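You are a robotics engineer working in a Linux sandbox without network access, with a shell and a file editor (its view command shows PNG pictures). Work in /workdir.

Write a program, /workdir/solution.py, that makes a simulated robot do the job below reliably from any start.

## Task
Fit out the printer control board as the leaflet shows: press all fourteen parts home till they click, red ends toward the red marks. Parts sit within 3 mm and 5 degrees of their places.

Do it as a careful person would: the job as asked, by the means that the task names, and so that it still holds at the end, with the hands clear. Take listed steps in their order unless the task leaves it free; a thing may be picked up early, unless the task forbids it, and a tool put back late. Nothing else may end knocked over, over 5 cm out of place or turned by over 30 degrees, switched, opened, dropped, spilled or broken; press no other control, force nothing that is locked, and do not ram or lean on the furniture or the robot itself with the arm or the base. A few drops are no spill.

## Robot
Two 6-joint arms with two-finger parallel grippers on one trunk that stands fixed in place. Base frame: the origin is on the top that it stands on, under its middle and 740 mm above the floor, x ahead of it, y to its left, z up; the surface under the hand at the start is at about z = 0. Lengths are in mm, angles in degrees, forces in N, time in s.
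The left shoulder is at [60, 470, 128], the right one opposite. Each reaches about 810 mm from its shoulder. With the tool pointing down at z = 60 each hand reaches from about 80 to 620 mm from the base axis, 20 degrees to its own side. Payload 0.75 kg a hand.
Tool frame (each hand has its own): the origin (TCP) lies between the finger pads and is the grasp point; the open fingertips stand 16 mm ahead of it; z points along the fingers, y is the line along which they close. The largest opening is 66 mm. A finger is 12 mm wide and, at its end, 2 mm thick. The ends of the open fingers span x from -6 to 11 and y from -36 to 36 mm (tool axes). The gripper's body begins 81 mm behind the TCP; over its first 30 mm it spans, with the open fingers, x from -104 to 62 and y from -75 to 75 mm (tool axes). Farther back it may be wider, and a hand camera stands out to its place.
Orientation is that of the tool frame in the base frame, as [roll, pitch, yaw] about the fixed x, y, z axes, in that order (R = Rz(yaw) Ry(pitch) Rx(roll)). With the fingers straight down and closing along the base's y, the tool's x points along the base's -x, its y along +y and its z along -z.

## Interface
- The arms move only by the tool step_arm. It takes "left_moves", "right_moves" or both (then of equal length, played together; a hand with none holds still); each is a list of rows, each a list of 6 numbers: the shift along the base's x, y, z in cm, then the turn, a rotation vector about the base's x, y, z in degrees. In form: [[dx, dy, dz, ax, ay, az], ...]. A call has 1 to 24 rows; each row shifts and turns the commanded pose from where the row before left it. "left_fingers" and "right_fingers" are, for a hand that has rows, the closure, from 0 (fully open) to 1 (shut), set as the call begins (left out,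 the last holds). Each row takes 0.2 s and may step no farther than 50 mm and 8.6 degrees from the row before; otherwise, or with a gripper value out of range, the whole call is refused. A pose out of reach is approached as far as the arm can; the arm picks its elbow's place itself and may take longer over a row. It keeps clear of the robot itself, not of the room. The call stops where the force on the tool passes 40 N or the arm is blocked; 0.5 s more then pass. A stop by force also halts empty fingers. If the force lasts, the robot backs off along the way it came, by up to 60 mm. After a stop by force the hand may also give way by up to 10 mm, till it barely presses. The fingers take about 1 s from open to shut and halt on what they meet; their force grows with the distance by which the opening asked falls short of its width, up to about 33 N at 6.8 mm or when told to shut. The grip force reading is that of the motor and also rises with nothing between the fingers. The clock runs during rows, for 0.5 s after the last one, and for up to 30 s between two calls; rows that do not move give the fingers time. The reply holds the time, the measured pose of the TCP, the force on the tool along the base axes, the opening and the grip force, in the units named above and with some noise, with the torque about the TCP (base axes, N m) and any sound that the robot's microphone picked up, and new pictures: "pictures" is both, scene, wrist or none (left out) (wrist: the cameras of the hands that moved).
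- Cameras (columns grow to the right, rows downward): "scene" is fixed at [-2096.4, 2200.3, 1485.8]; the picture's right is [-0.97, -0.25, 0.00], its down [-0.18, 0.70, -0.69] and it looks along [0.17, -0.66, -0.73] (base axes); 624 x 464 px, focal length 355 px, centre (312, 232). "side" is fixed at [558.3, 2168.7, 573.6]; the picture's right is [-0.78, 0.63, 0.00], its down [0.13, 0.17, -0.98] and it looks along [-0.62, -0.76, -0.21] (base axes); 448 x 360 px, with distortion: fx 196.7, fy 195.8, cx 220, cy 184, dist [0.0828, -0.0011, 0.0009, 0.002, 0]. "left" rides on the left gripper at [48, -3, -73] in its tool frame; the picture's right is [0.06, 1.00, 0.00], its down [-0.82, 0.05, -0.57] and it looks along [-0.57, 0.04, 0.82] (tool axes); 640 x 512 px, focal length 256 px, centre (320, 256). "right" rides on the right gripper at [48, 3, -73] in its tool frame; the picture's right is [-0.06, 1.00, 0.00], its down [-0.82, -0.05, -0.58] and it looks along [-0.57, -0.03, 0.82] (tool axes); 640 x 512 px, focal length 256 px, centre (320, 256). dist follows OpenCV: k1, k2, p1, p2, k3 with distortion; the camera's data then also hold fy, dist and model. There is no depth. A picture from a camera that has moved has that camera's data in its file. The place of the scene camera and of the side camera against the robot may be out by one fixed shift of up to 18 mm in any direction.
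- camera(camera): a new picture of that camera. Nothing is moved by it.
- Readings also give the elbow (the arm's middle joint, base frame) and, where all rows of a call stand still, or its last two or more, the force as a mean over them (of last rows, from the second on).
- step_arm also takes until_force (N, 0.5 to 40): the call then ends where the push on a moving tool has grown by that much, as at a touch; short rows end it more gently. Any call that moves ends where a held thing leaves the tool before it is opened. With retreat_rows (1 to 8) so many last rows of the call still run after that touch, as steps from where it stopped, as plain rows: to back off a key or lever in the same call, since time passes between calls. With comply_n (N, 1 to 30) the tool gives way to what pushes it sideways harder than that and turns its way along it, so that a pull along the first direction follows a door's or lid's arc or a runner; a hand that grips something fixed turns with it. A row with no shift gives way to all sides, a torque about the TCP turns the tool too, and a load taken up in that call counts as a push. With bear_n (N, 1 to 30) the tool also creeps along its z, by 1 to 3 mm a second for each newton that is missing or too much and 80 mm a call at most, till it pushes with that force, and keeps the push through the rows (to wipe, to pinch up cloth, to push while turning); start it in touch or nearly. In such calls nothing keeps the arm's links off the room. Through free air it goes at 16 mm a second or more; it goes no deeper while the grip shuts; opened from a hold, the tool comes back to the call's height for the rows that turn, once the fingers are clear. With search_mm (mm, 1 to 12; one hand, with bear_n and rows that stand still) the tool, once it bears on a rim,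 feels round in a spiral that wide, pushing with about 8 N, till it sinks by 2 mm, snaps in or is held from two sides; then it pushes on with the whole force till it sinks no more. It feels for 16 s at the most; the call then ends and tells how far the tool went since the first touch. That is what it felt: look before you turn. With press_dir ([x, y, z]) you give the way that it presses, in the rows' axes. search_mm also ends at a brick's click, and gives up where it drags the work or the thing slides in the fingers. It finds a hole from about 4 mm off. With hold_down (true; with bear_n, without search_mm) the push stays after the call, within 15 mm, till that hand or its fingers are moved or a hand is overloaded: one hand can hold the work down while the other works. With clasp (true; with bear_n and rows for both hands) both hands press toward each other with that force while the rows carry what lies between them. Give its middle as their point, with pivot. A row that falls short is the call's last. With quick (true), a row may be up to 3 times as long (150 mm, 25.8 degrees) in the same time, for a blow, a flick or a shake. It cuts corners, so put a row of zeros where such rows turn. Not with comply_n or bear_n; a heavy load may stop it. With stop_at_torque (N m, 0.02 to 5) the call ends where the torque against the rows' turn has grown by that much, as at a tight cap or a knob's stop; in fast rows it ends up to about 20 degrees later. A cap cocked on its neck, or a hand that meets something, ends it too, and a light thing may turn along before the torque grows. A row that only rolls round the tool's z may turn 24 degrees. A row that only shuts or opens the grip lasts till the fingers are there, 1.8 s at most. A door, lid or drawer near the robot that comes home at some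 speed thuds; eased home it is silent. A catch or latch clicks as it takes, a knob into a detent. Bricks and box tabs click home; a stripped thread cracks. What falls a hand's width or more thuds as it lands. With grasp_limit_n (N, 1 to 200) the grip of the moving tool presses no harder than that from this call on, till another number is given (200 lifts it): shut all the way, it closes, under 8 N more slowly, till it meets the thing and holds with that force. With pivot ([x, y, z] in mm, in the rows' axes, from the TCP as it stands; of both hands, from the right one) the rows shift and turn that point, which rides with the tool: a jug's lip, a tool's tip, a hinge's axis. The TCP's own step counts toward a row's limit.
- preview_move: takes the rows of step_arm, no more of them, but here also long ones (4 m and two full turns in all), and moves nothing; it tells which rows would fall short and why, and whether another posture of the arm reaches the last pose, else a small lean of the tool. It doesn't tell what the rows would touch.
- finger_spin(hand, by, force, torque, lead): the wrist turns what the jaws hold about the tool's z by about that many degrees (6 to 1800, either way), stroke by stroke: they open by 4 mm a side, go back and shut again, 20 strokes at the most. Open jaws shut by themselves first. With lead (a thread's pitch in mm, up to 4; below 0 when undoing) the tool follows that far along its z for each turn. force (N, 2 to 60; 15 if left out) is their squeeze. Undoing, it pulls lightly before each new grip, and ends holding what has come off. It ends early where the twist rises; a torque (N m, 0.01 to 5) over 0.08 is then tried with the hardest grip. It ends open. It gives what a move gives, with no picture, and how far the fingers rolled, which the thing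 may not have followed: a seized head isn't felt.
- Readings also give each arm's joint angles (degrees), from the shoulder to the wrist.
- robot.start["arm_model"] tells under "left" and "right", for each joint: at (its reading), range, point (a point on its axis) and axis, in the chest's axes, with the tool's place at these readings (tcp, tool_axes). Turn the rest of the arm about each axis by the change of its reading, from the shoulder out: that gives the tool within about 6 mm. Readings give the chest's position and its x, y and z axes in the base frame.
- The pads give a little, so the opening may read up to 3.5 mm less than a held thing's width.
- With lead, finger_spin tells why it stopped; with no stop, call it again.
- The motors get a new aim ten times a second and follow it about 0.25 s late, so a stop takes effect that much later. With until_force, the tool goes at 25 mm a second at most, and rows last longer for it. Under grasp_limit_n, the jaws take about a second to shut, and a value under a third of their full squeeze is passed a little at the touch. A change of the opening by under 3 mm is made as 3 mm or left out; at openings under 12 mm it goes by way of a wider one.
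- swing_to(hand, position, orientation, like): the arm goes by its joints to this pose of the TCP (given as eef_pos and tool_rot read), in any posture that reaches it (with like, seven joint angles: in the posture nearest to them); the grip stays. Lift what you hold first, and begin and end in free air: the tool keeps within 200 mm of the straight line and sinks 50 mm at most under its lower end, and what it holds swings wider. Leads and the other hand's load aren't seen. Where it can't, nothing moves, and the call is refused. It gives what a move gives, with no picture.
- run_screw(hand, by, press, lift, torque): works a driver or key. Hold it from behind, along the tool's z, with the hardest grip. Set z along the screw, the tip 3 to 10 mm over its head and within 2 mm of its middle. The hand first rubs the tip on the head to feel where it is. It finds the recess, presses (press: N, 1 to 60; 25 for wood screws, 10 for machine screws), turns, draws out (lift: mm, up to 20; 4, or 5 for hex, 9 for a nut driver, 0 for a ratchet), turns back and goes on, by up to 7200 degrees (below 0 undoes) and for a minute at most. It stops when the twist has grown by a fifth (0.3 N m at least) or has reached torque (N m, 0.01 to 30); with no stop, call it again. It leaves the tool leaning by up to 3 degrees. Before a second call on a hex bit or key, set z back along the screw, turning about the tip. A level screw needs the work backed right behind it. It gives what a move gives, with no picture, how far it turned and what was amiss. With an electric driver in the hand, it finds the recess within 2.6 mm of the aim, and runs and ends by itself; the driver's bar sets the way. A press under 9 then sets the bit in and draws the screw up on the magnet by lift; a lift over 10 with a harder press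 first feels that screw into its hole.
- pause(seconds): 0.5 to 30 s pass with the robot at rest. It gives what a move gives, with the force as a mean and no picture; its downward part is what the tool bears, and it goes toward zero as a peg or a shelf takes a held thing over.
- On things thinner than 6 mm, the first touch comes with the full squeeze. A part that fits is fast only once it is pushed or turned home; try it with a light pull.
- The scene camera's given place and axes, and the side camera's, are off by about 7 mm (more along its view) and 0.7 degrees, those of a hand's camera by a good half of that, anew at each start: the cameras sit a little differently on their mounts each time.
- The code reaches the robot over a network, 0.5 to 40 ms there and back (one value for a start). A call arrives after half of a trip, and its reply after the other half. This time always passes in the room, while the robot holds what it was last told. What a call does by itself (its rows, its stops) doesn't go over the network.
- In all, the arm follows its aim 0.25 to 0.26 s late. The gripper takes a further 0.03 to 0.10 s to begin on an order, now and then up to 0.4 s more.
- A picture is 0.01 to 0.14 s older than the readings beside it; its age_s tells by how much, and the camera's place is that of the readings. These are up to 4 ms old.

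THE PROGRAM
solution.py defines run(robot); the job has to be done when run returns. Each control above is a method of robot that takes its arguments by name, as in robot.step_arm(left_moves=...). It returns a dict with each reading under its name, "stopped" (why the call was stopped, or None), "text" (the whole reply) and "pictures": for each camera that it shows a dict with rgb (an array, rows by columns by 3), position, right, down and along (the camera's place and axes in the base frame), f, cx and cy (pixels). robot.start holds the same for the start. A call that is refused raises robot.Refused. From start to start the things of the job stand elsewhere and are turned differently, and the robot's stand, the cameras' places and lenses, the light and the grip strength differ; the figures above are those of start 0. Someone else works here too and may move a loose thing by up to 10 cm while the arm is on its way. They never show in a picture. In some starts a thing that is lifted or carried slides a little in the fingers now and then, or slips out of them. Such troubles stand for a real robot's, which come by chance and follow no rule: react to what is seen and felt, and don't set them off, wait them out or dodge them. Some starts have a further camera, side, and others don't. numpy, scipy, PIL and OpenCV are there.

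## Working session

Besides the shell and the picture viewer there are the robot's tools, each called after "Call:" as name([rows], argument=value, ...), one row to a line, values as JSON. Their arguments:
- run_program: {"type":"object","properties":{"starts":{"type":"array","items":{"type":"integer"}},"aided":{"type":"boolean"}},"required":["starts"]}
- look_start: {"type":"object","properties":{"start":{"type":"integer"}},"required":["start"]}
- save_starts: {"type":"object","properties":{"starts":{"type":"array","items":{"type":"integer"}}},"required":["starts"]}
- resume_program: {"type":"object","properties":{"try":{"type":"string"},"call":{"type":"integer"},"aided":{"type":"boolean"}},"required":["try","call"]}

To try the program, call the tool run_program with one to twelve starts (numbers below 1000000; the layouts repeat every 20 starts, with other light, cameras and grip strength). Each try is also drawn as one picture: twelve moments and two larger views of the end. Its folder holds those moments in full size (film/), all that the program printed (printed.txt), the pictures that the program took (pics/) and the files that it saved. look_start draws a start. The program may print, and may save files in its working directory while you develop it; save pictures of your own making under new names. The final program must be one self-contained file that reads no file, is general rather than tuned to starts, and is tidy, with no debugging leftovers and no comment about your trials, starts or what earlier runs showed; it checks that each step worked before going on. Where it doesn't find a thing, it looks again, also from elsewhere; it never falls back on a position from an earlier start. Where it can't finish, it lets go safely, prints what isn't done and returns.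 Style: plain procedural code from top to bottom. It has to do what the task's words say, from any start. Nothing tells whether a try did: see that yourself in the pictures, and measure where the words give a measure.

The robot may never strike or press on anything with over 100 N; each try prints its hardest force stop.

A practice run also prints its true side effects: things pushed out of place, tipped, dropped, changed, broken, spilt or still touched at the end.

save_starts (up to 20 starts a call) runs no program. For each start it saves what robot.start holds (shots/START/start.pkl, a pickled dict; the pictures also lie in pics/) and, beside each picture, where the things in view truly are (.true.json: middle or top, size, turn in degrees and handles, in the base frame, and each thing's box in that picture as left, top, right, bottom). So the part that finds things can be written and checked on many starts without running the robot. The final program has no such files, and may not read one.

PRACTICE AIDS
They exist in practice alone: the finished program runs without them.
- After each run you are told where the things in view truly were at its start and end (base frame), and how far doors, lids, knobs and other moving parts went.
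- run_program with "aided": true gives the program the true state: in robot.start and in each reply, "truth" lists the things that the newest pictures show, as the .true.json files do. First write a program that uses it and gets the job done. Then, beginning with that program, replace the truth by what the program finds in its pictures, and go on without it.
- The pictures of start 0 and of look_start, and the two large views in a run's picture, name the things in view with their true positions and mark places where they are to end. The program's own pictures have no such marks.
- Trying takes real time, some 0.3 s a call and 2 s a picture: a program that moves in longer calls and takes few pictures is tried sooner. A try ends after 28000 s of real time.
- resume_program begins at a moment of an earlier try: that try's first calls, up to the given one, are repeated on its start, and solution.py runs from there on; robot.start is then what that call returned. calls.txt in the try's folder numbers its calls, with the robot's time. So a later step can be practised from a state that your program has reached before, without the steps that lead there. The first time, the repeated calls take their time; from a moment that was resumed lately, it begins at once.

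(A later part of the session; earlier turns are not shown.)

Call:
run_program(starts=[58,103,109], aided=true)

```text
start 58: the program ran to its end; ended at 1960 s after 562 calls; force stops 0; side effects: none; picture: runs/036_start58/film.png
truly, at the start (base frame, mm): stepper driver middle [298.0, 220.0, 14.0], turned 107.0 degrees; stepper driver middle [381.0, 201.0, 14.0], turned 66.0 degrees; stepper driver middle [383.0, 35.0, 14.0], turned -6.0 degrees; yellow fuse middle [422.0, -51.0, 5.0], turned -159.0 degrees; plug-in relay middle [403.0, 108.0, 17.0], turned -32.0 degrees; leaflet middle [569.0, -2.0, 133.0], turned -90.0 degrees; scrap tray middle [300.0, 333.0, 13.0], turned -90.0 degrees; worn gear middle [355.0, 487.0, 9.0], turned -90.0 degrees
truly, at the end (base frame, mm): stepper driver middle [329.0, -4.0, 34.0], turned -90.0 degrees; stepper driver middle [329.0, 72.0, 34.0], turned -90.0 degrees; stepper driver middle [329.0, -42.0, 34.0], turned -90.0 degrees; stepper driver middle [329.0, 35.0, 34.0], turned -89.0 degrees; red fuse middle [291.0, 77.0, 31.0], turned -90.0 degrees; plug-in relay middle [253.0, 40.0, 37.0], turned 90.0 degrees; yellow fuse middle [257.0, 77.0, 31.0], turned -90.0 degrees; plug-in relay middle [285.0, 40.0, 37.0], turned 90.0 degrees; terminal block middle [259.0, -87.0, 33.0], turned 90.0 degrees; terminal block middle [335.0, -87.0, 33.0], turned 91.0 degrees; terminal block middle [297.0, -87.0, 33.0], turned 90.0 degrees; processor module middle [293.0, -28.0, 29.0], turned -90.0 degrees; display module middle [253.0, -10.0, 30.0], turned -91.0 degrees; menu knob middle [253.0, -55.0, 37.0], turned 86.0 degrees; leaflet middle [569.0, -2.0, 133.0], turned -90.0 degrees; scrap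 tray middle [300.0, 333.0, 13.0], turned -90.0 degrees
flipped terminal [225.  180.   14.2]
flipped relay [180. 165.  17.]
flipped driver [180.   60.   13.2]
All fourteen parts clicked home and show in their sockets.
|3 noclick |5 stage stage |6 stage |7 stage |9 stage |11 stage
cpu 352 pics 173 seated 14

start 103: the program ran to its end; ended at 1894 s after 531 calls; force stops 0; side effects: none; picture: runs/036_start103/film.png
truly, at the start (base frame, mm): stepper driver middle [254.0, 295.0, 14.0], turned -138.0 degrees; stepper driver middle [243.0, 187.0, 14.0], turned -61.0 degrees; stepper driver middle [292.0, 237.0, 14.0], turned -138.0 degrees; red fuse middle [477.0, 59.0, 5.0], turned 131.0 degrees; yellow fuse middle [350.0, -258.0, 3.0], turned 116.0 degrees; terminal block middle [452.0, -32.0, 14.0], turned 103.0 degrees; terminal block middle [492.0, -194.0, 12.0], turned -155.0 degrees; processor module middle [473.0, 231.0, 9.0], turned -70.0 degrees; display module middle [232.0, 43.0, 10.0], turned -148.0 degrees; menu knob middle [481.0, 136.0, 10.0], turned 130.0 degrees; scrap tray middle [350.0, 383.0, 13.0], turned -90.0 degrees; leaflet middle [619.0, 48.0, 133.0], turned -90.0 degrees; new gear middle [215.0, 453.0, 9.0], turned -90.0 degrees
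truly, at the end (base frame, mm): stepper driver middle [379.0, 123.0, 34.0], turned -90.0 degrees; stepper driver middle [379.0, 85.0, 34.0], turned -90.0 degrees; stepper driver middle [379.0, 47.0, 34.0], turned -90.0 degrees; stepper driver middle [379.0, 9.0, 34.0], turned -90.0 degrees; red fuse middle [341.0, 127.0, 31.0], turned -90.0 degrees; plug-in relay middle [335.0, 90.0, 37.0], turned -91.0 degrees; yellow fuse middle [307.0, 128.0, 31.0], turned -90.0 degrees; plug-in relay middle [303.0, 90.0, 37.0], turned 90.0 degrees; terminal block middle [347.0, -36.0, 33.0], turned -90.0 degrees; terminal block middle [385.0, -36.0, 33.0], turned 91.0 degrees; terminal block middle [309.0, -36.0, 33.0], turned -89.0 degrees; processor module middle [343.0, 22.0, 29.0], turned -90.0 degrees; display module middle [303.0, 39.0, 30.0], turned -90.0 degrees; menu knob middle [303.0, -4.0, 37.0], turned 128.0 degrees; leaflet middle [619.0, 48.0, 133.0], turned -90.0 degrees; scrap tray middle [350.0, 383.0, 13.0], turned -90.0 degrees
flipped terminal None
flipped terminal [105.   -0.   12.8]
flipped relay [  90.  -150.    15.5]
flipped driver [135.   45.   11.8]
All fourteen parts clicked home and show in their sockets.
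|3 slid2 |5 stage turned stage |6 stage |7 stage |8 stage straight |9 unfit |12 slid2 |13 stage
cpu 345 pics 191 seated 14

start 109: the program ran to its end; ended at 1888 s after 549 calls; force stops 0; side effects: none; picture: runs/036_start109/film.png
truly, at the start (base frame, mm): stepper driver middle [183.0, 108.0, 12.0], turned 6.0 degrees; stepper driver middle [317.0, 234.0, 14.0], turned 94.0 degrees; stepper driver middle [449.0, -90.0, 14.0], turned 114.0 degrees; red fuse middle [212.0, -186.0, 5.0], turned -60.0 degrees; yellow fuse middle [382.0, 208.0, 5.0], turned 100.0 degrees; plug-in relay middle [259.0, 108.0, 17.0], turned 122.0 degrees; terminal block middle [477.0, 96.0, 14.0], turned 138.0 degrees; terminal block middle [350.0, -223.0, 7.0], turned 177.0 degrees; terminal block middle [382.0, -169.0, 9.0], turned -12.0 degrees; processor module middle [224.0, 227.0, 9.0], turned -68.0 degrees; display module middle [278.0, -253.0, 8.0], turned 99.0 degrees; leaflet middle [621.0, 56.0, 133.0], turned -90.0 degrees; scrap tray middle [350.0, 383.0, 13.0], turned -90.0 degrees
truly, at the end (base frame, mm): stepper driver middle [379.0, 47.0, 34.0], turned -90.0 degrees; stepper driver middle [379.0, 84.0, 34.0], turned -90.0 degrees; stepper driver middle [379.0, 8.0, 34.0], turned -91.0 degrees; stepper driver middle [379.0, 123.0, 34.0], turned -90.0 degrees; red fuse middle [341.0, 128.0, 31.0], turned 90.0 degrees; plug-in relay middle [335.0, 90.0, 37.0], turned -90.0 degrees; yellow fuse middle [307.0, 127.0, 31.0], turned 90.0 degrees; plug-in relay middle [303.0, 89.0, 37.0], turned -90.0 degrees; terminal block middle [309.0, -36.0, 33.0], turned 89.0 degrees; terminal block middle [385.0, -36.0, 33.0], turned -91.0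 degrees; terminal block middle [347.0, -37.0, 33.0], turned 90.0 degrees; processor module middle [343.0, 21.0, 29.0], turned -90.0 degrees; display module middle [303.0, 40.0, 30.0], turned -90.0 degrees; menu knob middle [303.0, -4.0, 37.0], turned -60.0 degrees; scrap tray middle [350.0, 383.0, 13.0], turned -90.0 degrees; leaflet middle [621.0, 56.0, 133.0], turned -90.0 degrees
flipped terminal None
flipped relay [135.  -90.   15.6]
flipped driver [150.   60.   11.8]
All fourteen parts clicked home and show in their sockets.
|0 nopick gone |5 gone stage stage |6 stage straight |7 stage straight |8 stage straight |9 unfit
cpu 354 pics 178 seated 14
```

```bash
cd /workdir && ./mk && python3 - <<'E'
import ast,re
s=open('/workdir/solution.py').read()
t=ast.parse(s)
names=[n.name for n in t.body if isinstance(n,ast.FunctionDef)]
for n in t.body:
    if isinstance(n,ast.Assign):
        for x in ast.walk(n.targets[0]):
            if isinstance(x,ast.Name): names.append(x.id)
print('unused',[n for n in names if len(re.findall(r'\b'+n+r'\b',s))<2])
print('max line',max(map(len,s.split('\n'))))
print([w for w in ('truth','open(','pickle','imwrite','sleep','start 0','trial') if w in s])
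E
diff -r /tmp/src_b src | grep -v __pycache__; cp solution.py /tmp/solution_final_c.py; md5sum solution.py
```

```text
1748 solution.py
unused []
max line 149
[]
diff -r /tmp/src_b/d_find.py src/d_find.py
5c5
< UPRIGHT, ON_FACE, ON_END = (0, 0, 0), (90, 0, 0), (0, 90, 0)
---
> UPRIGHT, ON_FACE, ON_END, ON_HEAD = (0, 0, 0), (90, 0, 0), (0, 90, 0), (180, 0, 0)
7,8c7,9
<          'driver': [(UPRIGHT, 360), ((101.6, 0, 0), 360), ((-101.6, 0, 0), 360), ((0, -99.5, 0), 360)],
<          'relay': [(UPRIGHT, 180), (ON_FACE, 360), (ON_END, 360)], 'terminal': [(UPRIGHT, 180), (ON_FACE, 360), (ON_END, 360)],
---
>          'driver': [(UPRIGHT, 360), ((101.6, 0, 0), 360), ((-101.6, 0, 0), 360), ((0, -99.5, 0), 360), (ON_HEAD, 360)],
>          'relay': [(UPRIGHT, 180), (ON_FACE, 360), (ON_END, 360), (ON_HEAD, 180)],
>          'terminal': [(UPRIGHT, 180), (ON_FACE, 360), (ON_END, 360), (ON_HEAD, 180)],
diff -r /tmp/src_b/f_space.py src/f_space.py
18,19c18,20
< FINGER = np.array([(x, y, 16 - d) for d in (0, 3, 6, 10, 14, 19, 25, 32, 40, 50, 60)
<                    for x in np.linspace(-1.6 - 0.38 * d, 8.3 + 0.194 * d + 7 * (d > 55), 4) for y in (0.105 * d, min(1.5 + 0.44 * d, 24))])
---
> FINGER = np.vstack([[(x, y, 16 - d) for d in (0, 3, 6, 10, 14, 19, 25, 32, 40, 50)
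>                      for x in np.linspace(-1.6 - 0.38 * d, 8.3 + 0.194 * d, 4) for y in (0.105 * d, 1.5 + 0.44 * d)],
>                     lattice((-26, 6, -60), (29, 29, -43), 14)])
diff -r /tmp/src_b/i_plan.py src/i_plan.py
13c13,14
<     """Ways to hold a part that rests in this pose: the tool's pose on the part, the width there, and a cost."""
---
>     """Ways to hold a part that rests in this pose: the tool's pose on the part, the width there, and a cost.
>     A driver is held by its heat sink from the top, and by its circuit board from any other side."""
18a20
>     leans = [0, 8, -8, 16, -16, 24, -24, 32, -32]
19a22
>         leans += [36, -44, -47, -50, -53, -56, -59]
21a25,26
>     if up[2] < 0.5 and kind == 'driver':
>         grips += [(downward((0, 0, 9) - 4 * up, turn), size[turn % 180 == 0], 1, False) for turn in (0, 90, 180, 270)]
27c32
<         for lean in (0, 8, -8, 16, -16, 24, -24, 32, -32) + (-44, -47, -50, -53, -56, -59) * int(up[2] < 0.5):
---
>         for lean in leans:
30c35,37
<                 if kind == 'driver':
---
>                 if kind == 'driver' and firm:
>                     if hand[:3, 2] @ T[:3, 2] > -0.57:
>                         continue
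97,99c104,107
< def levelled(kind, T, stand_up):
<     """A part's pose turned level in its present rest, or else so far up from its side that it drops on to its pins."""
<     up = max((frame(turn=rest)[2, :3] for rest, _ in RESTS[kind]), key=lambda up: up @ T[2, :3]) + (0, 0, 5 * stand_up)
---
> def levelled(kind, T, side):
>     """A part's pose turned level in its present rest, or else so far over that it drops the rest of the way with this side up."""
>     ups = [frame(turn=way * np.array(rest))[2, :3] for rest, _ in RESTS[kind] for way in (1, -1)]
>     up = max(ups, key=lambda up: up @ T[2, :3]) + 5 * side
103,104c111,117
< def from_the_top(grasps):
<     return [grasp for grasp in grasps if grasp['grip'][2, 2] < -0.57]
---
> def sides_to_raise(T):
>     """The sides of a part that are to come up next: a wide face where it stands on its head, or else its top."""
>     return np.array([(0, 1, 0), (0, -1, 0)] if T[2, 2] < -0.5 else [(0, 0, 1)])
> 
> 
> def coming_from(side, grasps):
>     return [grasp for grasp in grasps if grasp['grip'][:3, 2] @ side < -0.57]
117,119c130,134
<     stand_up = kind == 'driver' and bool(from_the_top(picks))
<     level = levelled(kind, part['pose'], stand_up)
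<     wanted = socket_options(job, boxes, index, grasps_of(kind, level))[:8] or from_the_top(grasps)
---
>     sides = sides_to_raise(part['pose']) if kind == 'driver' or part['pose'][2, 2] < -0.5 else []
>     side = next((side for option in picks for side in sides if coming_from(side, [option])), np.zeros(3))
>     level = levelled(kind, part['pose'], side)
>     later = grasps_of(kind, level)
>     wanted = socket_options(job, boxes, index, later)[:8] or coming_from(sides_to_raise(level)[0], later)
124c139
<             for option in (from_the_top(picks) if stand_up else picks)[:24]:
---
>             for option in (coming_from(side, picks) or picks)[:24]:
diff -r /tmp/src_b/y_run.py src/y_run.py
17,18c17,19
<     return dict(arms=arms, active=None, board=frame((330, 0, BOARD_HEIGHT)), sights=[], views=[], seated={}, loose=[], dismissed=[],
<                 leaflet=155.0, looked=np.zeros(len(SPOTS)), plain=np.zeros(MAP_SHAPE, bool), free=np.zeros(MAP_SHAPE, 'f'), chance=np.random.default_rng(0))
---
>     return dict(arms=arms, active=None, board=frame((330, 0, BOARD_HEIGHT)), leaflet=155.0, sights=[], views=[],
>                 seated={}, loose=[], dismissed=[], chance=np.random.default_rng(0),
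>                 looked=np.zeros(len(SPOTS)), plain=np.zeros(MAP_SHAPE, bool), free=np.zeros(MAP_SHAPE, 'f'))
d77a51448a21f20aa83cac0d5bac2806  solution.py
```

Call:
run_program(starts=[220,221,222,223,224,225,226,227,228,229])

```text
start 220: the program ran to its end; ended at 1243 s after 373 calls; force stops 0; side effects: none; picture: runs/037_start220/film.png
truly, at the start (base frame, mm): stepper driver middle [238.0, 130.0, 14.0], turned -127.0 degrees; stepper driver middle [431.0, 158.0, 14.0], turned -162.0 degrees; stepper driver middle [467.0, -51.0, 14.0], turned -103.0 degrees; stepper driver middle [242.0, 255.0, 14.0], turned 36.0 degrees; red fuse middle [323.0, -194.0, 4.0], turned -13.0 degrees; plug-in relay middle [410.0, 279.0, 17.0], turned -4.0 degrees; yellow fuse middle [187.0, 56.0, 5.0], turned 93.0 degrees; plug-in relay middle [443.0, 115.0, 10.0], turned -60.0 degrees; terminal block middle [238.0, -166.0, 11.0], turned -90.0 degrees; terminal block middle [428.0, -181.0, 14.0], turned -18.0 degrees; processor module middle [260.0, -212.0, 8.0], turned -70.0 degrees; menu knob middle [222.0, 1.0, 10.0], turned 46.0 degrees; scrap tray middle [350.0, 383.0, 13.0], turned -90.0 degrees; new gear middle [215.0, 453.0, 9.0], turned -90.0 degrees; leaflet middle [602.0, 40.0, 133.0], turned -90.0 degrees; worn gear middle [405.0, 538.0, 9.0], turned -90.0 degrees
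truly, at the end (base frame, mm): stepper driver middle [379.0, 123.0, 34.0], turned -90.0 degrees; stepper driver middle [379.0, 47.0, 34.0], turned -90.0 degrees; stepper driver middle [379.0, 9.0, 34.0], turned -90.0 degrees; stepper driver middle [379.0, 85.0, 34.0], turned -90.0 degrees; red fuse middle [341.0, 128.0, 31.0], turned 90.0 degrees; plug-in relay middle [303.0, 90.0, 37.0], turned 90.0 degrees; yellow fuse middle [307.0, 128.0, 31.0], turned 90.0 degrees; plug-in relay middle [335.0, 90.0, 37.0], turned -90.0 degrees; terminal block middle [347.0, -36.0, 33.0], turned 89.0 degrees; terminal block middle [385.0, -36.0, 33.0], turned -90.0 degrees; terminal block middle [309.0, -36.0, 33.0], turned -90.0 degrees; processor module middle [343.0, 22.0, 29.0], turned -90.0 degrees; display module middle [303.0, 39.0, 30.0], turned -90.0 degrees; menu knob middle [303.0, -4.0, 37.0], turned 49.0 degrees; leaflet middle [602.0, 40.0, 133.0], turned -90.0 degrees; scrap tray middle [350.0, 383.0, 13.0], turned -90.0 degrees
All fourteen parts clicked home and show in their sockets.

start 221: the program ran to its end; ended at 1242 s after 385 calls; force stops 0; side effects: none; picture: runs/037_start221/film.png
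truly, at the start (base frame, mm): stepper driver middle [486.0, 97.0, 12.0], turned 148.0 degrees; stepper driver middle [451.0, -3.0, 14.0], turned -177.0 degrees; plug-in relay middle [383.0, 254.0, 17.0], turned 38.0 degrees; yellow fuse middle [483.0, -96.0, 5.0], turned 157.0 degrees; plug-in relay middle [294.0, 221.0, 17.0], turned -44.0 degrees; terminal block middle [505.0, 46.0, 9.0], turned -163.0 degrees; terminal block middle [472.0, -55.0, 14.0], turned 60.0 degrees; terminal block middle [282.0, -204.0, 12.0], turned 80.0 degrees; display module middle [243.0, 58.0, 10.0], turned 13.0 degrees; scrap tray middle [350.0, 383.0, 13.0], turned -90.0 degrees; leaflet middle [617.0, 66.0, 133.0], turned -89.0 degrees; new gear middle [215.0, 452.0, 9.0], turned -90.0 degrees; worn gear middle [405.0, 538.0, 9.0], turned -90.0 degrees
truly, at the end (base frame, mm): stepper driver middle [379.0, 122.0, 34.0], turned -90.0 degrees; stepper driver middle [379.0, 9.0, 34.0], turned -90.0 degrees; stepper driver middle [379.0, 46.0, 34.0], turned -90.0 degrees; stepper driver middle [379.0, 85.0, 34.0], turned -90.0 degrees; red fuse middle [341.0, 128.0, 31.0], turned 90.0 degrees; plug-in relay middle [335.0, 90.0, 37.0], turned 90.0 degrees; yellow fuse middle [307.0, 128.0, 31.0], turned -90.0 degrees; plug-in relay middle [303.0, 90.0, 37.0], turned 90.0 degrees; terminal block middle [385.0, -37.0, 33.0], turned -90.0 degrees; terminal block middle [347.0, -37.0, 33.0], turned 90.0 degrees; terminal block middle [309.0, -37.0, 33.0], turned 90.0 degrees; processor module middle [343.0, 21.0, 28.0], turned -90.0 degrees; display module middle [303.0, 39.0, 29.0], turned -90.0 degrees; menu knob middle [303.0, -5.0, 37.0], turned -41.0 degrees; scrap tray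 middle [350.0, 383.0, 13.0], turned -90.0 degrees; leaflet middle [627.0, 65.0, 133.0], turned -89.0 degrees
All fourteen parts clicked home and show in their sockets.

start 222: the program ran to its end; ended at 1117 s after 319 calls; force stops 0; side effects: none; picture: runs/037_start222/film.png
truly, at the start (base frame, mm): stepper driver middle [406.0, 214.0, 14.0], turned 176.0 degrees; stepper driver middle [448.0, 201.0, 14.0], turned 53.0 degrees; stepper driver middle [360.0, 195.0, 14.0], turned 15.0 degrees; stepper driver middle [247.0, 192.0, 14.0], turned -36.0 degrees; red fuse middle [207.0, -39.0, 5.0], turned 118.0 degrees; plug-in relay middle [313.0, 212.0, 17.0], turned 33.0 degrees; yellow fuse middle [398.0, -236.0, 3.0], turned -3.0 degrees; plug-in relay middle [237.0, 119.0, 17.0], turned 5.0 degrees; terminal block middle [215.0, 35.0, 14.0], turned 18.0 degrees; terminal block middle [200.0, -216.0, 12.0], turned 64.0 degrees; terminal block middle [442.0, 162.0, 14.0], turned -125.0 degrees; processor module middle [128.0, -89.0, 7.0], turned -56.0 degrees; display module middle [250.0, -231.0, 8.0], turned -96.0 degrees; menu knob middle [196.0, 75.0, 10.0], turned 86.0 degrees; leaflet middle [620.0, 73.0, 133.0], turned -89.0 degrees; scrap tray middle [350.0, 383.0, 13.0], turned -90.0 degrees
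truly, at the end (base frame, mm): stepper driver middle [379.0, 47.0, 34.0], turned -90.0 degrees; stepper driver middle [379.0, 85.0, 34.0], turned -90.0 degrees; stepper driver middle [379.0, 9.0, 34.0], turned -90.0 degrees; stepper driver middle [379.0, 123.0, 34.0], turned -90.0 degrees; red fuse middle [341.0, 127.0, 31.0], turned 90.0 degrees; plug-in relay middle [335.0, 90.0, 37.0], turned 90.0 degrees; yellow fuse middle [307.0, 128.0, 31.0], turned 90.0 degrees; plug-in relay middle [303.0, 90.0, 37.0], turned 90.0 degrees; terminal block middle [385.0, -36.0, 33.0], turned -90.0 degrees; terminal block middle [347.0, -36.0, 33.0], turned 90.0 degrees; terminal block middle [309.0, -36.0, 33.0], turned -90.0 degrees; processor module middle [343.0, 22.0, 28.0], turned -90.0 degrees; display module middle [303.0, 40.0, 29.0], turned -90.0 degrees; menu knob middle [303.0, -4.0, 37.0], turned 78.0 degrees; leaflet middle [620.0, 73.0, 133.0], turned -89.0 degrees; scrap tray middle [350.0, 383.0, 13.0], turned -90.0 degrees
All fourteen parts clicked home and show in their sockets.

start 223: the program ran to its end; ended at 1216 s after 341 calls; force stops 0; side effects: none; picture: runs/037_start223/film.png
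truly, at the start (base frame, mm): stepper driver middle [254.0, 295.0, 14.0], turned -138.0 degrees; stepper driver middle [243.0, 187.0, 14.0], turned -61.0 degrees; stepper driver middle [292.0, 237.0, 14.0], turned -138.0 degrees; red fuse middle [477.0, 59.0, 5.0], turned 131.0 degrees; yellow fuse middle [350.0, -258.0, 3.0], turned 116.0 degrees; terminal block middle [492.0, -194.0, 12.0], turned -155.0 degrees; processor module middle [473.0, 231.0, 9.0], turned -70.0 degrees; display module middle [232.0, 43.0, 10.0], turned -148.0 degrees; menu knob middle [481.0, 136.0, 10.0], turned 130.0 degrees; scrap tray middle [350.0, 383.0, 13.0], turned -90.0 degrees; leaflet middle [619.0, 48.0, 133.0], turned -90.0 degrees
truly, at the end (base frame, mm): stepper driver middle [379.0, 85.0, 34.0], turned -90.0 degrees; stepper driver middle [379.0, 123.0, 34.0], turned -90.0 degrees; stepper driver middle [379.0, 47.0, 34.0], turned -90.0 degrees; stepper driver middle [379.0, 9.0, 34.0], turned -91.0 degrees; red fuse middle [341.0, 127.0, 31.0], turned -90.0 degrees; plug-in relay middle [303.0, 90.0, 37.0], turned 90.0 degrees; yellow fuse middle [307.0, 127.0, 31.0], turned -92.0 degrees; plug-in relay middle [335.0, 90.0, 37.0], turned -90.0 degrees; terminal block middle [309.0, -36.0, 33.0], turned 90.0 degrees; terminal block middle [385.0, -36.0, 33.0], turned 90.0 degrees; terminal block middle [347.0, -36.0, 33.0], turned 90.0 degrees; processor module middle [343.0, 22.0, 28.0], turned -90.0 degrees; display module middle [303.0, 39.0, 29.0], turned -90.0 degrees; menu knob middle [303.0, -4.0, 37.0], turned 126.0 degrees; leaflet middle [619.0, 48.0, 133.0], turned -90.0 degrees; scrap tray middle [350.0, 383.0, 13.0], turned -90.0 degrees
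All fourteen parts clicked home and show in their sockets.

start 224: the program ran to its end; ended at 1221 s after 369 calls; force stops 0; side effects: none; picture: runs/037_start224/film.png
truly, at the start (base frame, mm): stepper driver middle [175.0, 170.0, 12.0], turned -155.0 degrees; stepper driver middle [246.0, 374.0, 14.0], turned -114.0 degrees; stepper driver middle [396.0, 249.0, 14.0], turned 38.0 degrees; stepper driver middle [468.0, -34.0, 14.0], turned -154.0 degrees; red fuse middle [213.0, 64.0, 5.0], turned -171.0 degrees; plug-in relay middle [318.0, 281.0, 17.0], turned 170.0 degrees; yellow fuse middle [412.0, -112.0, 8.0], turned -139.0 degrees; plug-in relay middle [407.0, 189.0, 17.0], turned 113.0 degrees; terminal block middle [166.0, -9.0, 12.0], turned -13.0 degrees; terminal block middle [175.0, -156.0, 12.0], turned 166.0 degrees; terminal block middle [293.0, -227.0, 12.0], turned -141.0 degrees; display module middle [458.0, 127.0, 10.0], turned -33.0 degrees; leaflet middle [619.0, 48.0, 133.0], turned -90.0 degrees; scrap tray middle [350.0, 383.0, 13.0], turned -90.0 degrees; new gear middle [215.0, 452.0, 9.0], turned -90.0 degrees
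truly, at the end (base frame, mm): stepper driver middle [379.0, 8.0, 34.0], turned -91.0 degrees; stepper driver middle [379.0, 85.0, 34.0], turned -90.0 degrees; stepper driver middle [379.0, 47.0, 34.0], turned -90.0 degrees; stepper driver middle [379.0, 122.0, 34.0], turned -92.0 degrees; red fuse middle [341.0, 127.0, 31.0], turned -91.0 degrees; plug-in relay middle [303.0, 90.0, 37.0], turned -90.0 degrees; yellow fuse middle [307.0, 127.0, 31.0], turned -90.0 degrees; plug-in relay middle [335.0, 90.0, 37.0], turned 90.0 degrees; terminal block middle [385.0, -37.0, 33.0], turned -90.0 degrees; terminal block middle [347.0, -37.0, 33.0], turned 90.0 degrees; terminal block middle [309.0, -37.0, 33.0], turned 90.0 degrees; processor module middle [343.0, 21.0, 28.0], turned -90.0 degrees; display module middle [303.0, 39.0, 30.0], turned -90.0 degrees; menu knob middle [303.0, -5.0, 37.0], turned 171.0 degrees; leaflet middle [619.0, 48.0, 133.0], turned -90.0 degrees; scrap tray middle [350.0, 383.0, 13.0], turned -90.0 degrees
All fourteen parts clicked home and show in their sockets.

start 225: the program ran to its end; ended at 2108 s after 512 calls; force stops 0; side effects: none; picture: runs/037_start225/film.png
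truly, at the start (base frame, mm): stepper driver middle [244.0, -141.0, 14.0], turned -144.0 degrees; stepper driver middle [450.0, -28.0, 14.0], turned -115.0 degrees; stepper driver middle [414.0, 185.0, 14.0], turned -7.0 degrees; red fuse middle [411.0, -287.0, 5.0], turned 86.0 degrees; plug-in relay middle [432.0, 73.0, 17.0], turned -42.0 degrees; terminal block middle [342.0, -183.0, 14.0], turned 142.0 degrees; terminal block middle [444.0, -163.0, 14.0], turned -80.0 degrees; processor module middle [277.0, -322.0, 7.0], turned 48.0 degrees; display module middle [352.0, -308.0, 8.0], turned 86.0 degrees; worn gear middle [405.0, 438.0, 9.0], turned -90.0 degrees; leaflet middle [619.0, 468.0, 133.0], turned -90.0 degrees; cooling fan middle [380.0, 588.0, 7.0], turned -90.0 degrees; scrap tray middle [350.0, 283.0, 13.0], turned -90.0 degrees; leaflet middle [619.0, -52.0, 133.0], turned -90.0 degrees
truly, at the end (base frame, mm): stepper driver middle [379.0, -53.0, 34.0], turned -90.0 degrees; stepper driver middle [379.0, -15.0, 34.0], turned -90.0 degrees; stepper driver middle [379.0, 23.0, 34.0], turned -90.0 degrees; stepper driver middle [379.0, -91.0, 34.0], turned -90.0 degrees; red fuse middle [341.0, 27.0, 31.0], turned 90.0 degrees; plug-in relay middle [335.0, -10.0, 37.0], turned -89.0 degrees; yellow fuse middle [307.0, 28.0, 31.0], turned 90.0 degrees; plug-in relay middle [303.0, -11.0, 37.0], turned 90.0 degrees; terminal block middle [385.0, -136.0, 33.0], turned 89.0 degrees; terminal block middle [309.0, -136.0, 33.0], turned -90.0 degrees; terminal block middle [347.0, -136.0, 33.0], turned -90.0 degrees; processor module middle [343.0, -78.0, 29.0], turned -90.0 degrees; display module middle [358.0, -175.0, 19.0], turned 108.0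 degrees; menu knob middle [303.0, -104.0, 37.0], turned 72.0 degrees; new gear middle [215.0, 353.0, 9.0], turned -90.0 degrees; scrap tray middle [350.0, 283.0, 13.0], turned -90.0 degrees
Not fitted: display

start 226: the program ran to its end; ended at 1157 s after 352 calls; force stops 0; side effects: none; picture: runs/037_start226/film.png
truly, at the start (base frame, mm): stepper driver middle [225.0, 211.0, 14.0], turned -4.0 degrees; stepper driver middle [367.0, 127.0, 14.0], turned -137.0 degrees; stepper driver middle [212.0, 137.0, 14.0], turned -112.0 degrees; stepper driver middle [169.0, 205.0, 14.0], turned 9.0 degrees; red fuse middle [122.0, -135.0, 3.0], turned 67.0 degrees; plug-in relay middle [322.0, 126.0, 17.0], turned -53.0 degrees; yellow fuse middle [337.0, 176.0, 5.0], turned 139.0 degrees; plug-in relay middle [482.0, 248.0, 15.0], turned -123.0 degrees; terminal block middle [212.0, -173.0, 17.0], turned -109.0 degrees; terminal block middle [69.0, -130.0, 12.0], turned 176.0 degrees; terminal block middle [380.0, -2.0, 14.0], turned -171.0 degrees; processor module middle [87.0, 106.0, 7.0], turned 23.0 degrees; display module middle [140.0, 27.0, 10.0], turned -144.0 degrees; menu knob middle [418.0, -117.0, 10.0], turned 106.0 degrees; leaflet middle [564.0, -40.0, 133.0], turned -90.0 degrees; scrap tray middle [300.0, 333.0, 13.0], turned -90.0 degrees
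truly, at the end (base frame, mm): stepper driver middle [329.0, -3.0, 34.0], turned -90.0 degrees; stepper driver middle [329.0, 73.0, 34.0], turned -90.0 degrees; stepper driver middle [329.0, 35.0, 34.0], turned -90.0 degrees; stepper driver middle [329.0, -41.0, 34.0], turned -90.0 degrees; red fuse middle [291.0, 78.0, 31.0], turned -91.0 degrees; plug-in relay middle [253.0, 40.0, 37.0], turned 90.0 degrees; yellow fuse middle [257.0, 77.0, 31.0], turned -91.0 degrees; plug-in relay middle [285.0, 40.0, 37.0], turned -90.0 degrees; terminal block middle [297.0, -87.0, 33.0], turned -90.0 degrees; terminal block middle [335.0, -87.0, 33.0], turned 90.0 degrees; terminal block middle [259.0, -86.0, 33.0], turned 89.0 degrees; processor module middle [293.0, -28.0, 29.0], turned -90.0 degrees; display module middle [253.0, -11.0, 30.0], turned -90.0 degrees; menu knob middle [253.0, -54.0, 37.0], turned 101.0 degrees; new gear middle [165.0, 402.0, 9.0], turned -90.0 degrees; scrap tray middle [300.0, 333.0, 13.0], turned -90.0 degrees
All fourteen parts clicked home and show in their sockets.

start 227: the program ran to its end; ended at 1098 s after 320 calls; force stops 0; side effects: none; picture: runs/037_start227/film.png
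truly, at the start (base frame, mm): stepper driver middle [330.0, 320.0, 14.0], turned -46.0 degrees; stepper driver middle [255.0, 205.0, 14.0], turned -168.0 degrees; stepper driver middle [472.0, 261.0, 14.0], turned 4.0 degrees; red fuse middle [266.0, -150.0, 4.0], turned -108.0 degrees; plug-in relay middle [437.0, 191.0, 17.0], turned 36.0 degrees; yellow fuse middle [356.0, -146.0, 4.0], turned 53.0 degrees; plug-in relay middle [343.0, 224.0, 17.0], turned 79.0 degrees; terminal block middle [468.0, 99.0, 14.0], turned -142.0 degrees; terminal block middle [403.0, 249.0, 14.0], turned 111.0 degrees; display module middle [468.0, 24.0, 10.0], turned -65.0 degrees; scrap tray middle [350.0, 433.0, 13.0], turned -90.0 degrees; new gear middle [215.0, 502.0, 9.0], turned -90.0 degrees; leaflet middle [616.0, 111.0, 133.0], turned -90.0 degrees; worn gear middle [405.0, 588.0, 9.0], turned -90.0 degrees; leaflet middle [619.0, 618.0, 133.0], turned -90.0 degrees
truly, at the end (base frame, mm): stepper driver middle [379.0, 172.0, 34.0], turned -90.0 degrees; stepper driver middle [379.0, 135.0, 34.0], turned -90.0 degrees; stepper driver middle [379.0, 59.0, 34.0], turned -90.0 degrees; stepper driver middle [379.0, 97.0, 34.0], turned -90.0 degrees; red fuse middle [341.0, 177.0, 31.0], turned 89.0 degrees; plug-in relay middle [335.0, 140.0, 37.0], turned 90.0 degrees; yellow fuse middle [307.0, 177.0, 31.0], turned 91.0 degrees; plug-in relay middle [303.0, 140.0, 37.0], turned 90.0 degrees; terminal block middle [385.0, 14.0, 33.0], turned -90.0 degrees; terminal block middle [309.0, 14.0, 33.0], turned 90.0 degrees; terminal block middle [347.0, 14.0, 33.0], turned 90.0 degrees; processor module middle [343.0, 71.0, 28.0], turned -90.0 degrees; display module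 middle [303.0, 89.0, 29.0], turned -90.0 degrees; menu knob middle [303.0, 46.0, 37.0], turned -72.0 degrees; leaflet middle [616.0, 111.0, 133.0], turned -90.0 degrees; scrap tray middle [350.0, 433.0, 13.0], turned -90.0 degrees
All fourteen parts clicked home and show in their sockets.

start 228: the program ran to its end; ended at 1106 s after 326 calls; force stops 0; side effects: none; picture: runs/037_start228/film.png
truly, at the start (base frame, mm): stepper driver middle [516.0, 231.0, 12.0], turned 51.0 degrees; stepper driver middle [373.0, 190.0, 14.0], turned -156.0 degrees; stepper driver middle [248.0, 86.0, 14.0], turned -154.0 degrees; plug-in relay middle [339.0, 136.0, 10.0], turned -180.0 degrees; terminal block middle [311.0, -288.0, 12.0], turned 29.0 degrees; terminal block middle [463.0, -118.0, 14.0], turned 54.0 degrees; processor module middle [427.0, 233.0, 9.0], turned -106.0 degrees; display module middle [244.0, -62.0, 10.0], turned -20.0 degrees; scrap tray middle [350.0, 333.0, 13.0], turned -90.0 degrees; leaflet middle [623.0, -19.0, 133.0], turned -90.0 degrees; worn gear middle [405.0, 488.0, 9.0], turned -90.0 degrees
truly, at the end (base frame, mm): stepper driver middle [379.0, -41.0, 34.0], turned -91.0 degrees; stepper driver middle [379.0, 35.0, 34.0], turned -90.0 degrees; stepper driver middle [379.0, 73.0, 34.0], turned -90.0 degrees; stepper driver middle [379.0, -3.0, 34.0], turned -90.0 degrees; red fuse middle [341.0, 78.0, 31.0], turned 90.0 degrees; plug-in relay middle [335.0, 40.0, 37.0], turned 90.0 degrees; yellow fuse middle [307.0, 78.0, 31.0], turned 91.0 degrees; plug-in relay middle [303.0, 40.0, 37.0], turned 90.0 degrees; terminal block middle [309.0, -86.0, 33.0], turned -90.0 degrees; terminal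 block middle [385.0, -86.0, 33.0], turned 90.0 degrees; terminal block middle [347.0, -86.0, 33.0], turned 90.0 degrees; processor module middle [343.0, -29.0, 29.0], turned -90.0 degrees; display module middle [303.0, -10.0, 29.0], turned -90.0 degrees; menu knob middle [303.0, -54.0, 37.0], turned 117.0 degrees; new gear middle [215.0, 403.0, 9.0], turned -90.0 degrees; scrap tray middle [350.0, 333.0, 13.0], turned -90.0 degrees
All fourteen parts clicked home and show in their sockets.

start 229: the program ran to its end; ended at 1178 s after 357 calls; force stops 0; side effects: none; picture: runs/037_start229/film.png
truly, at the start (base frame, mm): stepper driver middle [183.0, 108.0, 12.0], turned 6.0 degrees; stepper driver middle [317.0, 234.0, 14.0], turned 94.0 degrees; stepper driver middle [145.0, -2.0, 12.0], turned 131.0 degrees; stepper driver middle [449.0, -90.0, 14.0], turned 114.0 degrees; red fuse middle [212.0, -186.0, 5.0], turned -60.0 degrees; plug-in relay middle [136.0, 190.0, 15.0], turned 111.0 degrees; yellow fuse middle [382.0, 208.0, 5.0], turned 100.0 degrees; plug-in relay middle [259.0, 108.0, 17.0], turned 122.0 degrees; terminal block middle [477.0, 96.0, 14.0], turned 138.0 degrees; terminal block middle [350.0, -223.0, 7.0], turned 177.0 degrees; terminal block middle [382.0, -169.0, 9.0], turned -12.0 degrees; processor module middle [224.0, 227.0, 9.0], turned -68.0 degrees; display module middle [278.0, -253.0, 8.0], turned 99.0 degrees; menu knob middle [470.0, -9.0, 10.0], turned -61.0 degrees; leaflet middle [621.0, 56.0, 133.0], turned -90.0 degrees; scrap tray middle [350.0, 383.0, 13.0], turned -90.0 degrees
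truly, at the end (base frame, mm): stepper driver middle [379.0, 9.0, 34.0], turned -90.0 degrees; stepper driver middle [379.0, 84.0, 34.0], turned -90.0 degrees; stepper driver middle [379.0, 123.0, 34.0], turned -90.0 degrees; stepper driver middle [379.0, 46.0, 34.0], turned -92.0 degrees; red fuse middle [341.0, 128.0, 31.0], turned 90.0 degrees; plug-in relay middle [335.0, 90.0, 37.0], turned -90.0 degrees; yellow fuse middle [307.0, 127.0, 31.0], turned -90.0 degrees; plug-in relay middle [303.0, 90.0, 37.0], turned -90.0 degrees; terminal block middle [309.0, -36.0, 33.0], turned 90.0 degrees; terminal block middle [347.0, -37.0, 33.0], turned -90.0 degrees; terminal block middle [385.0, -37.0, 33.0], turned 91.0 degrees; processor module middle [343.0, 21.0, 28.0], turned -90.0 degrees; display module middle [303.0, 40.0, 30.0], turned -90.0 degrees; menu knob middle [303.0, -4.0, 37.0], turned -64.0 degrees; leaflet middle [621.0, 56.0, 133.0], turned -90.0 degrees; scrap tray middle [350.0, 383.0, 13.0], turned -90.0 degrees
All fourteen parts clicked home and show in their sockets.
```

```bash
cd /workdir; md5sum solution.py /tmp/solution_final_c.py; ls; ls runs 2>/dev/null | tail; cat /tmp/sheet.py
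```

```text
d77a51448a21f20aa83cac0d5bac2806  solution.py
d77a51448a21f20aa83cac0d5bac2806  /tmp/solution_final_c.py
__pycache__
dev
mk
pics
py
runs
shots
solution.py
src
start0
037_start220
037_start221
037_start222
037_start223
037_start224
037_start225
037_start226
037_start227
037_start228
037_start229
import sys,glob,os,cv2,numpy as np,re
run=sys.argv[1]; a,b=int(sys.argv[2]),int(sys.argv[3]); step=int(sys.argv[4]) if len(sys.argv)>4 else 1
fs=sorted([f for f in glob.glob(f'runs/{run}/pics/*.png') if 'scene' not in f and 'side' not in f],key=lambda f:int(os.path.basename(f).split('_')[0]))
fs=[f for f in fs if a<=int(os.path.basename(f).split('_')[0])<=b][::step][:30]
ims=[]
for f in fs:
    im=cv2.resize(cv2.imread(f)[:400,70:570],(300,240),interpolation=cv2.INTER_AREA); cv2.putText(im,os.path.basename(f)[:-4],(3,232),0,0.55,(0,255,255),2); ims.append(im)
while len(ims)%6: ims.append(np.zeros_like(ims[0]))
cv2.imwrite('/tmp/a.png',np.vstack([np.hstack(ims[i:i+6]) for i in range(0,len(ims),6)]))
print(len(fs))
```

```bash
cd /workdir; wc -l src/*.py solution.py; cat src/y_run.py
```

```text
    74 src/a_geo.py
    94 src/b_models.py
   192 src/c_vis.py
   190 src/d_find.py
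   216 src/e_arm.py
   160 src/f_space.py
   168 src/g_calib.py
   169 src/h_survey.py
   145 src/i_plan.py
   220 src/j_hand.py
   120 src/y_run.py
  1748 solution.py
  3496 total


# The job.

def new_job(robot):
    arms = []
    for hand in SIDE:
        arm = dict(hand=hand, robot=robot, both=arms, zero=np.zeros(6), sag=SAG, tool=np.eye(4), shots=[],
                   clicks=0, slack=SLACK, droop=DROOP, doubt=np.diag(np.r_[np.zeros(6), 0.15 * SLACK, 0.15 * DROOP] ** 2))
        take_readings(arm, robot.start)
        reset_aim(arm)
        picture = robot.start['pictures'][hand]
        camera = frame(picture['position'])
        camera[:3, :3] = Rotation.from_matrix(np.array([picture['right'], picture['down'], picture['along']]).T).as_matrix()
        arm['mount'] = inv(arm['read']) @ camera
        arms.append(arm)
    return dict(arms=arms, active=None, board=frame((330, 0, BOARD_HEIGHT)), leaflet=155.0, sights=[], views=[],
                seated={}, loose=[], dismissed=[], chance=np.random.default_rng(0),
                looked=np.zeros(len(SPOTS)), plain=np.zeros(MAP_SHAPE, bool), free=np.zeros(MAP_SHAPE, 'f'))


def move_part(job, part, clear_of, attempt):
    """Looks at a listed part again, takes it up, and presses it home or sets it down. Tells whether it had a way to do so."""
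    place, option = middle(part['kind'], part['pose']), plan(job, part, clear_of, 0)
    part = examine(job, option['arm'] if option else job['arms'][int(place[1] < 0)], part)
    if not part:
        job['looked'][norm(SPOTS - place, axis=1) < 120] = 0
        return True
    option = plan(job, part, clear_of, max(attempt - 1, 0))
    if not option:
        return False
    held = pick(job, part, option, attempt > 3)
    if held and 'home' in option and press_home(job, option['arm'], held, option['home'], attempt):
        job['seated'][option['index']] = part['kind'], option['home']
        job['loose'] = [other for other in job['loose'] if other['kind'] in kinds_to_find(job)]
    elif held:
        set_down(job, option['arm'], held, option.get('place', part['pose']))
    return True


def make_room(job, part):
    """Moves one of the parts next to this one to a free place."""
    place = middle(part['kind'], part['pose'])

    def distance(other):
        return norm(middle(other['kind'], other['pose']) - place)

    for other in sorted(job['loose'], key=distance):
        if not same_place(other, part) and distance(other) < 110 and plan(job, other, [place], 0):
            return move_part(job, other, [place], 0)
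    return False


def fill_socket(job, index):
    """Finds a part for a socket and brings it home."""
    kind, blocked = SOCKETS[index][0], []
    for attempt in range(18):
        if index in job['seated']:
            return
        survey(job, lambda: listed(job, kind, 8), 15)
        survey(job, lambda: listed(job, kind, 0), 2)
        if not listed(job, kind, 0):
            job['looked'][:] = 0
            survey(job, lambda: listed(job, kind, 0), 2)
        if not listed(job, kind, 0):
            return
        part = max(listed(job, kind, 0), key=lambda part: min(part['trust'], 12) - 5 * sum(same_place(part, other) for other in blocked))
        if not move_part(job, part, [], attempt) and not make_room(job, part):
            blocked.append(part)


def fit_out(job):
    for arm in job['arms']:
        take_turn(job, arm)
        if not measure_arm(job, arm):
            print('The board was not found.')
            return
    measure_leaflet(job)
    for arm in job['arms']:
        job['views'] += survey_views(job, arm)
    survey(job, lambda: False, 60)
    for _ in range(2):
        for index in open_sockets(job):
            fill_socket(job, index)


def shows_in_socket(shot, board, kind, home):
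    """Whether the picture is more like the board with this part in it than like the bare board."""
    C, solids = inv(shot['pose']) @ board, moved(KINDS[kind]['solids'], home)
    window = u0, v0, u1, v1 = window_of(shot, solids, C, 3)
    if in_sight(shot, apply(board, corners_of(solids))) < 0.6:
        return False
    likeness = []
    for body in (BOARD + solids, BOARD):
        _, face, _, paints, shades = render([(body, C)], shot['lens'], window, 1, shot['up'])
        drawn = cv2.GaussianBlur((PAINTS[paints] * shades)[face], (0, 0), 1)
        likeness.append(np.corrcoef(np.log(drawn + 25).ravel(), np.log(shot['rgb'][v0:v1, u0:u1] + 25).ravel())[0, 1])
    return likeness[0] > likeness[1]


def check_board(job):
    """Looks down on the board from up to three places. Gives the parts that clicked but do not show in their sockets."""
    on_board = (abs(apply(inv(job['board']), SPOTS)[:, :2]) < (62, 106)).all(1)
    unseen = list(job['seated'].values())
    for view in sorted(job['views'], key=lambda view: -on_board[view['spots']].sum() - view['pose'][2, 3] / 20)[:3]:
        shot = look_from(job, view['arm'], view['pose'])
        board = board_from_here(job, shot, [])
        unseen = [(kind, home) for kind, home in unseen if not shows_in_socket(shot, board, kind, home)]
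        if not unseen:
            break
    return [kind for kind, _ in unseen]


def run(robot):
    job = new_job(robot)
    fit_out(job)
    missing = [SOCKETS[index][0] for index in open_sockets(job)] + check_board(job)
    arm = job['active']
    travel(job, arm, drawn_in(arm, raised(true_pose(arm), 70)))
    print('Not fitted: ' + ', '.join(missing) if missing else 'All fourteen parts clicked home and show in their sockets.')
```

```bash
cd /workdir; ls runs/037_start225 runs/037_start225/film; ls runs/037_start225/pics | wc -l; cat runs/037_start225/printed.txt; wc -l runs/037_start225/calls.txt; ls runs/037_start225/pics | grep png | head -300 | tr '\n' ' '
```

```text
runs/037_start225:
calls.txt
film
film.png
pics
printed.txt
solution.py

runs/037_start225/film:
00_0s.png
01_45s.png
02_118s.png
03_207s.png
04_305s.png
05_462s.png
06_748s.png
07_1047s.png
08_1301s.png
09_1522s.png
10_1878s.png
11_2108s.png
442
Not fitted: display
512 runs/037_start225/calls.txt
000_left.png 000_right.png 000_scene.png 000_side.png 004_left.png 005_left.png 006_left.png 010_left.png 011_left.png 015_left.png 018_left.png 021_left.png 024_left.png 027_right.png 029_right.png 030_right.png 033_right.png 034_right.png 038_right.png 039_right.png 041_right.png 043_right.png 046_right.png 047_right.png 051_right.png 056_left.png 057_left.png 061_left.png 065_right.png 066_right.png 070_right.png 071_right.png 072_right.png 074_right.png 076_right.png 079_right.png 080_right.png 086_left.png 087_left.png 091_right.png 092_right.png 095_left.png 097_left.png 100_left.png 103_right.png 104_right.png 107_right.png 110_left.png 111_left.png 114_left.png 115_left.png 119_right.png 121_right.png 125_left.png 127_left.png 131_right.png 132_right.png 134_right.png 135_right.png 140_left.png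 141_left.png 144_left.png 147_right.png 148_right.png 153_left.png 155_left.png 158_right.png 161_right.png 163_right.png 167_left.png 168_left.png 171_left.png 172_left.png 174_left.png 178_right.png 179_right.png 181_right.png 184_left.png 185_left.png 188_left.png 191_right.png 192_right.png 194_right.png 197_right.png 199_right.png 206_right.png 207_right.png 209_right.png 211_right.png 213_right.png 214_right.png 221_right.png 222_right.png 223_right.png 224_right.png 226_right.png 228_right.png 239_right.png 240_right.png 241_right.png 242_right.png 244_right.png 247_right.png 257_right.png 262_left.png 263_left.png 265_left.png 267_left.png 269_left.png 281_left.png 285_right.png 286_right.png 288_right.png 291_right.png 293_right.png 297_right.png 300_left.png 301_left.png 305_left.png 308_left.png 309_left.png 311_left.png 321_left.png 324_right.png 325_right.png 328_right.png 331_right.png 333_right.png 337_right.png 338_right.png 339_right.png 341_right.png 344_right.png 346_right.png 347_right.png 349_right.png 353_left.png 356_left.png 357_left.png 363_left.png 367_right.png 368_right.png 370_right.png 374_right.png 376_right.png 385_right.png 389_left.png 390_left.png 391_left.png 393_left.png 394_left.png 395_left.png 405_left.png 409_right.png 410_right.png 411_right.png 414_right.png 416_right.png 426_right.png 427_right.png 428_right.png 430_right.png 434_right.png 435_right.png 445_right.png 446_right.png 448_right.png 449_right.png 451_right.png 452_right.png 457_right.png 458_right.png 459_right.png 461_right.png 465_right.png 467_right.png 475_right.png 476_right.png 477_right.png 478_right.png 481_right.png 482_right.png 487_right.png 488_right.png 489_right.png 490_right.png 492_right.png 493_right.png 497_right.png 498_right.png 499_right.png 501_right.png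 504_right.png 506_right.png 515_right.png 517_right.png 518_right.png 520_right.png 522_right.png 524_right.png 528_left.png 529_left.png 531_left.png 532_left.png 536_right.png 538_right.png 541_right.png 544_left.png 546_left.png 549_left.png 551_right.png 552_right.png 554_right.png 556_right.png 559_left.png 561_left.png 562_left.png 564_left.png 568_right.png 569_right.png 570_right.png 
```

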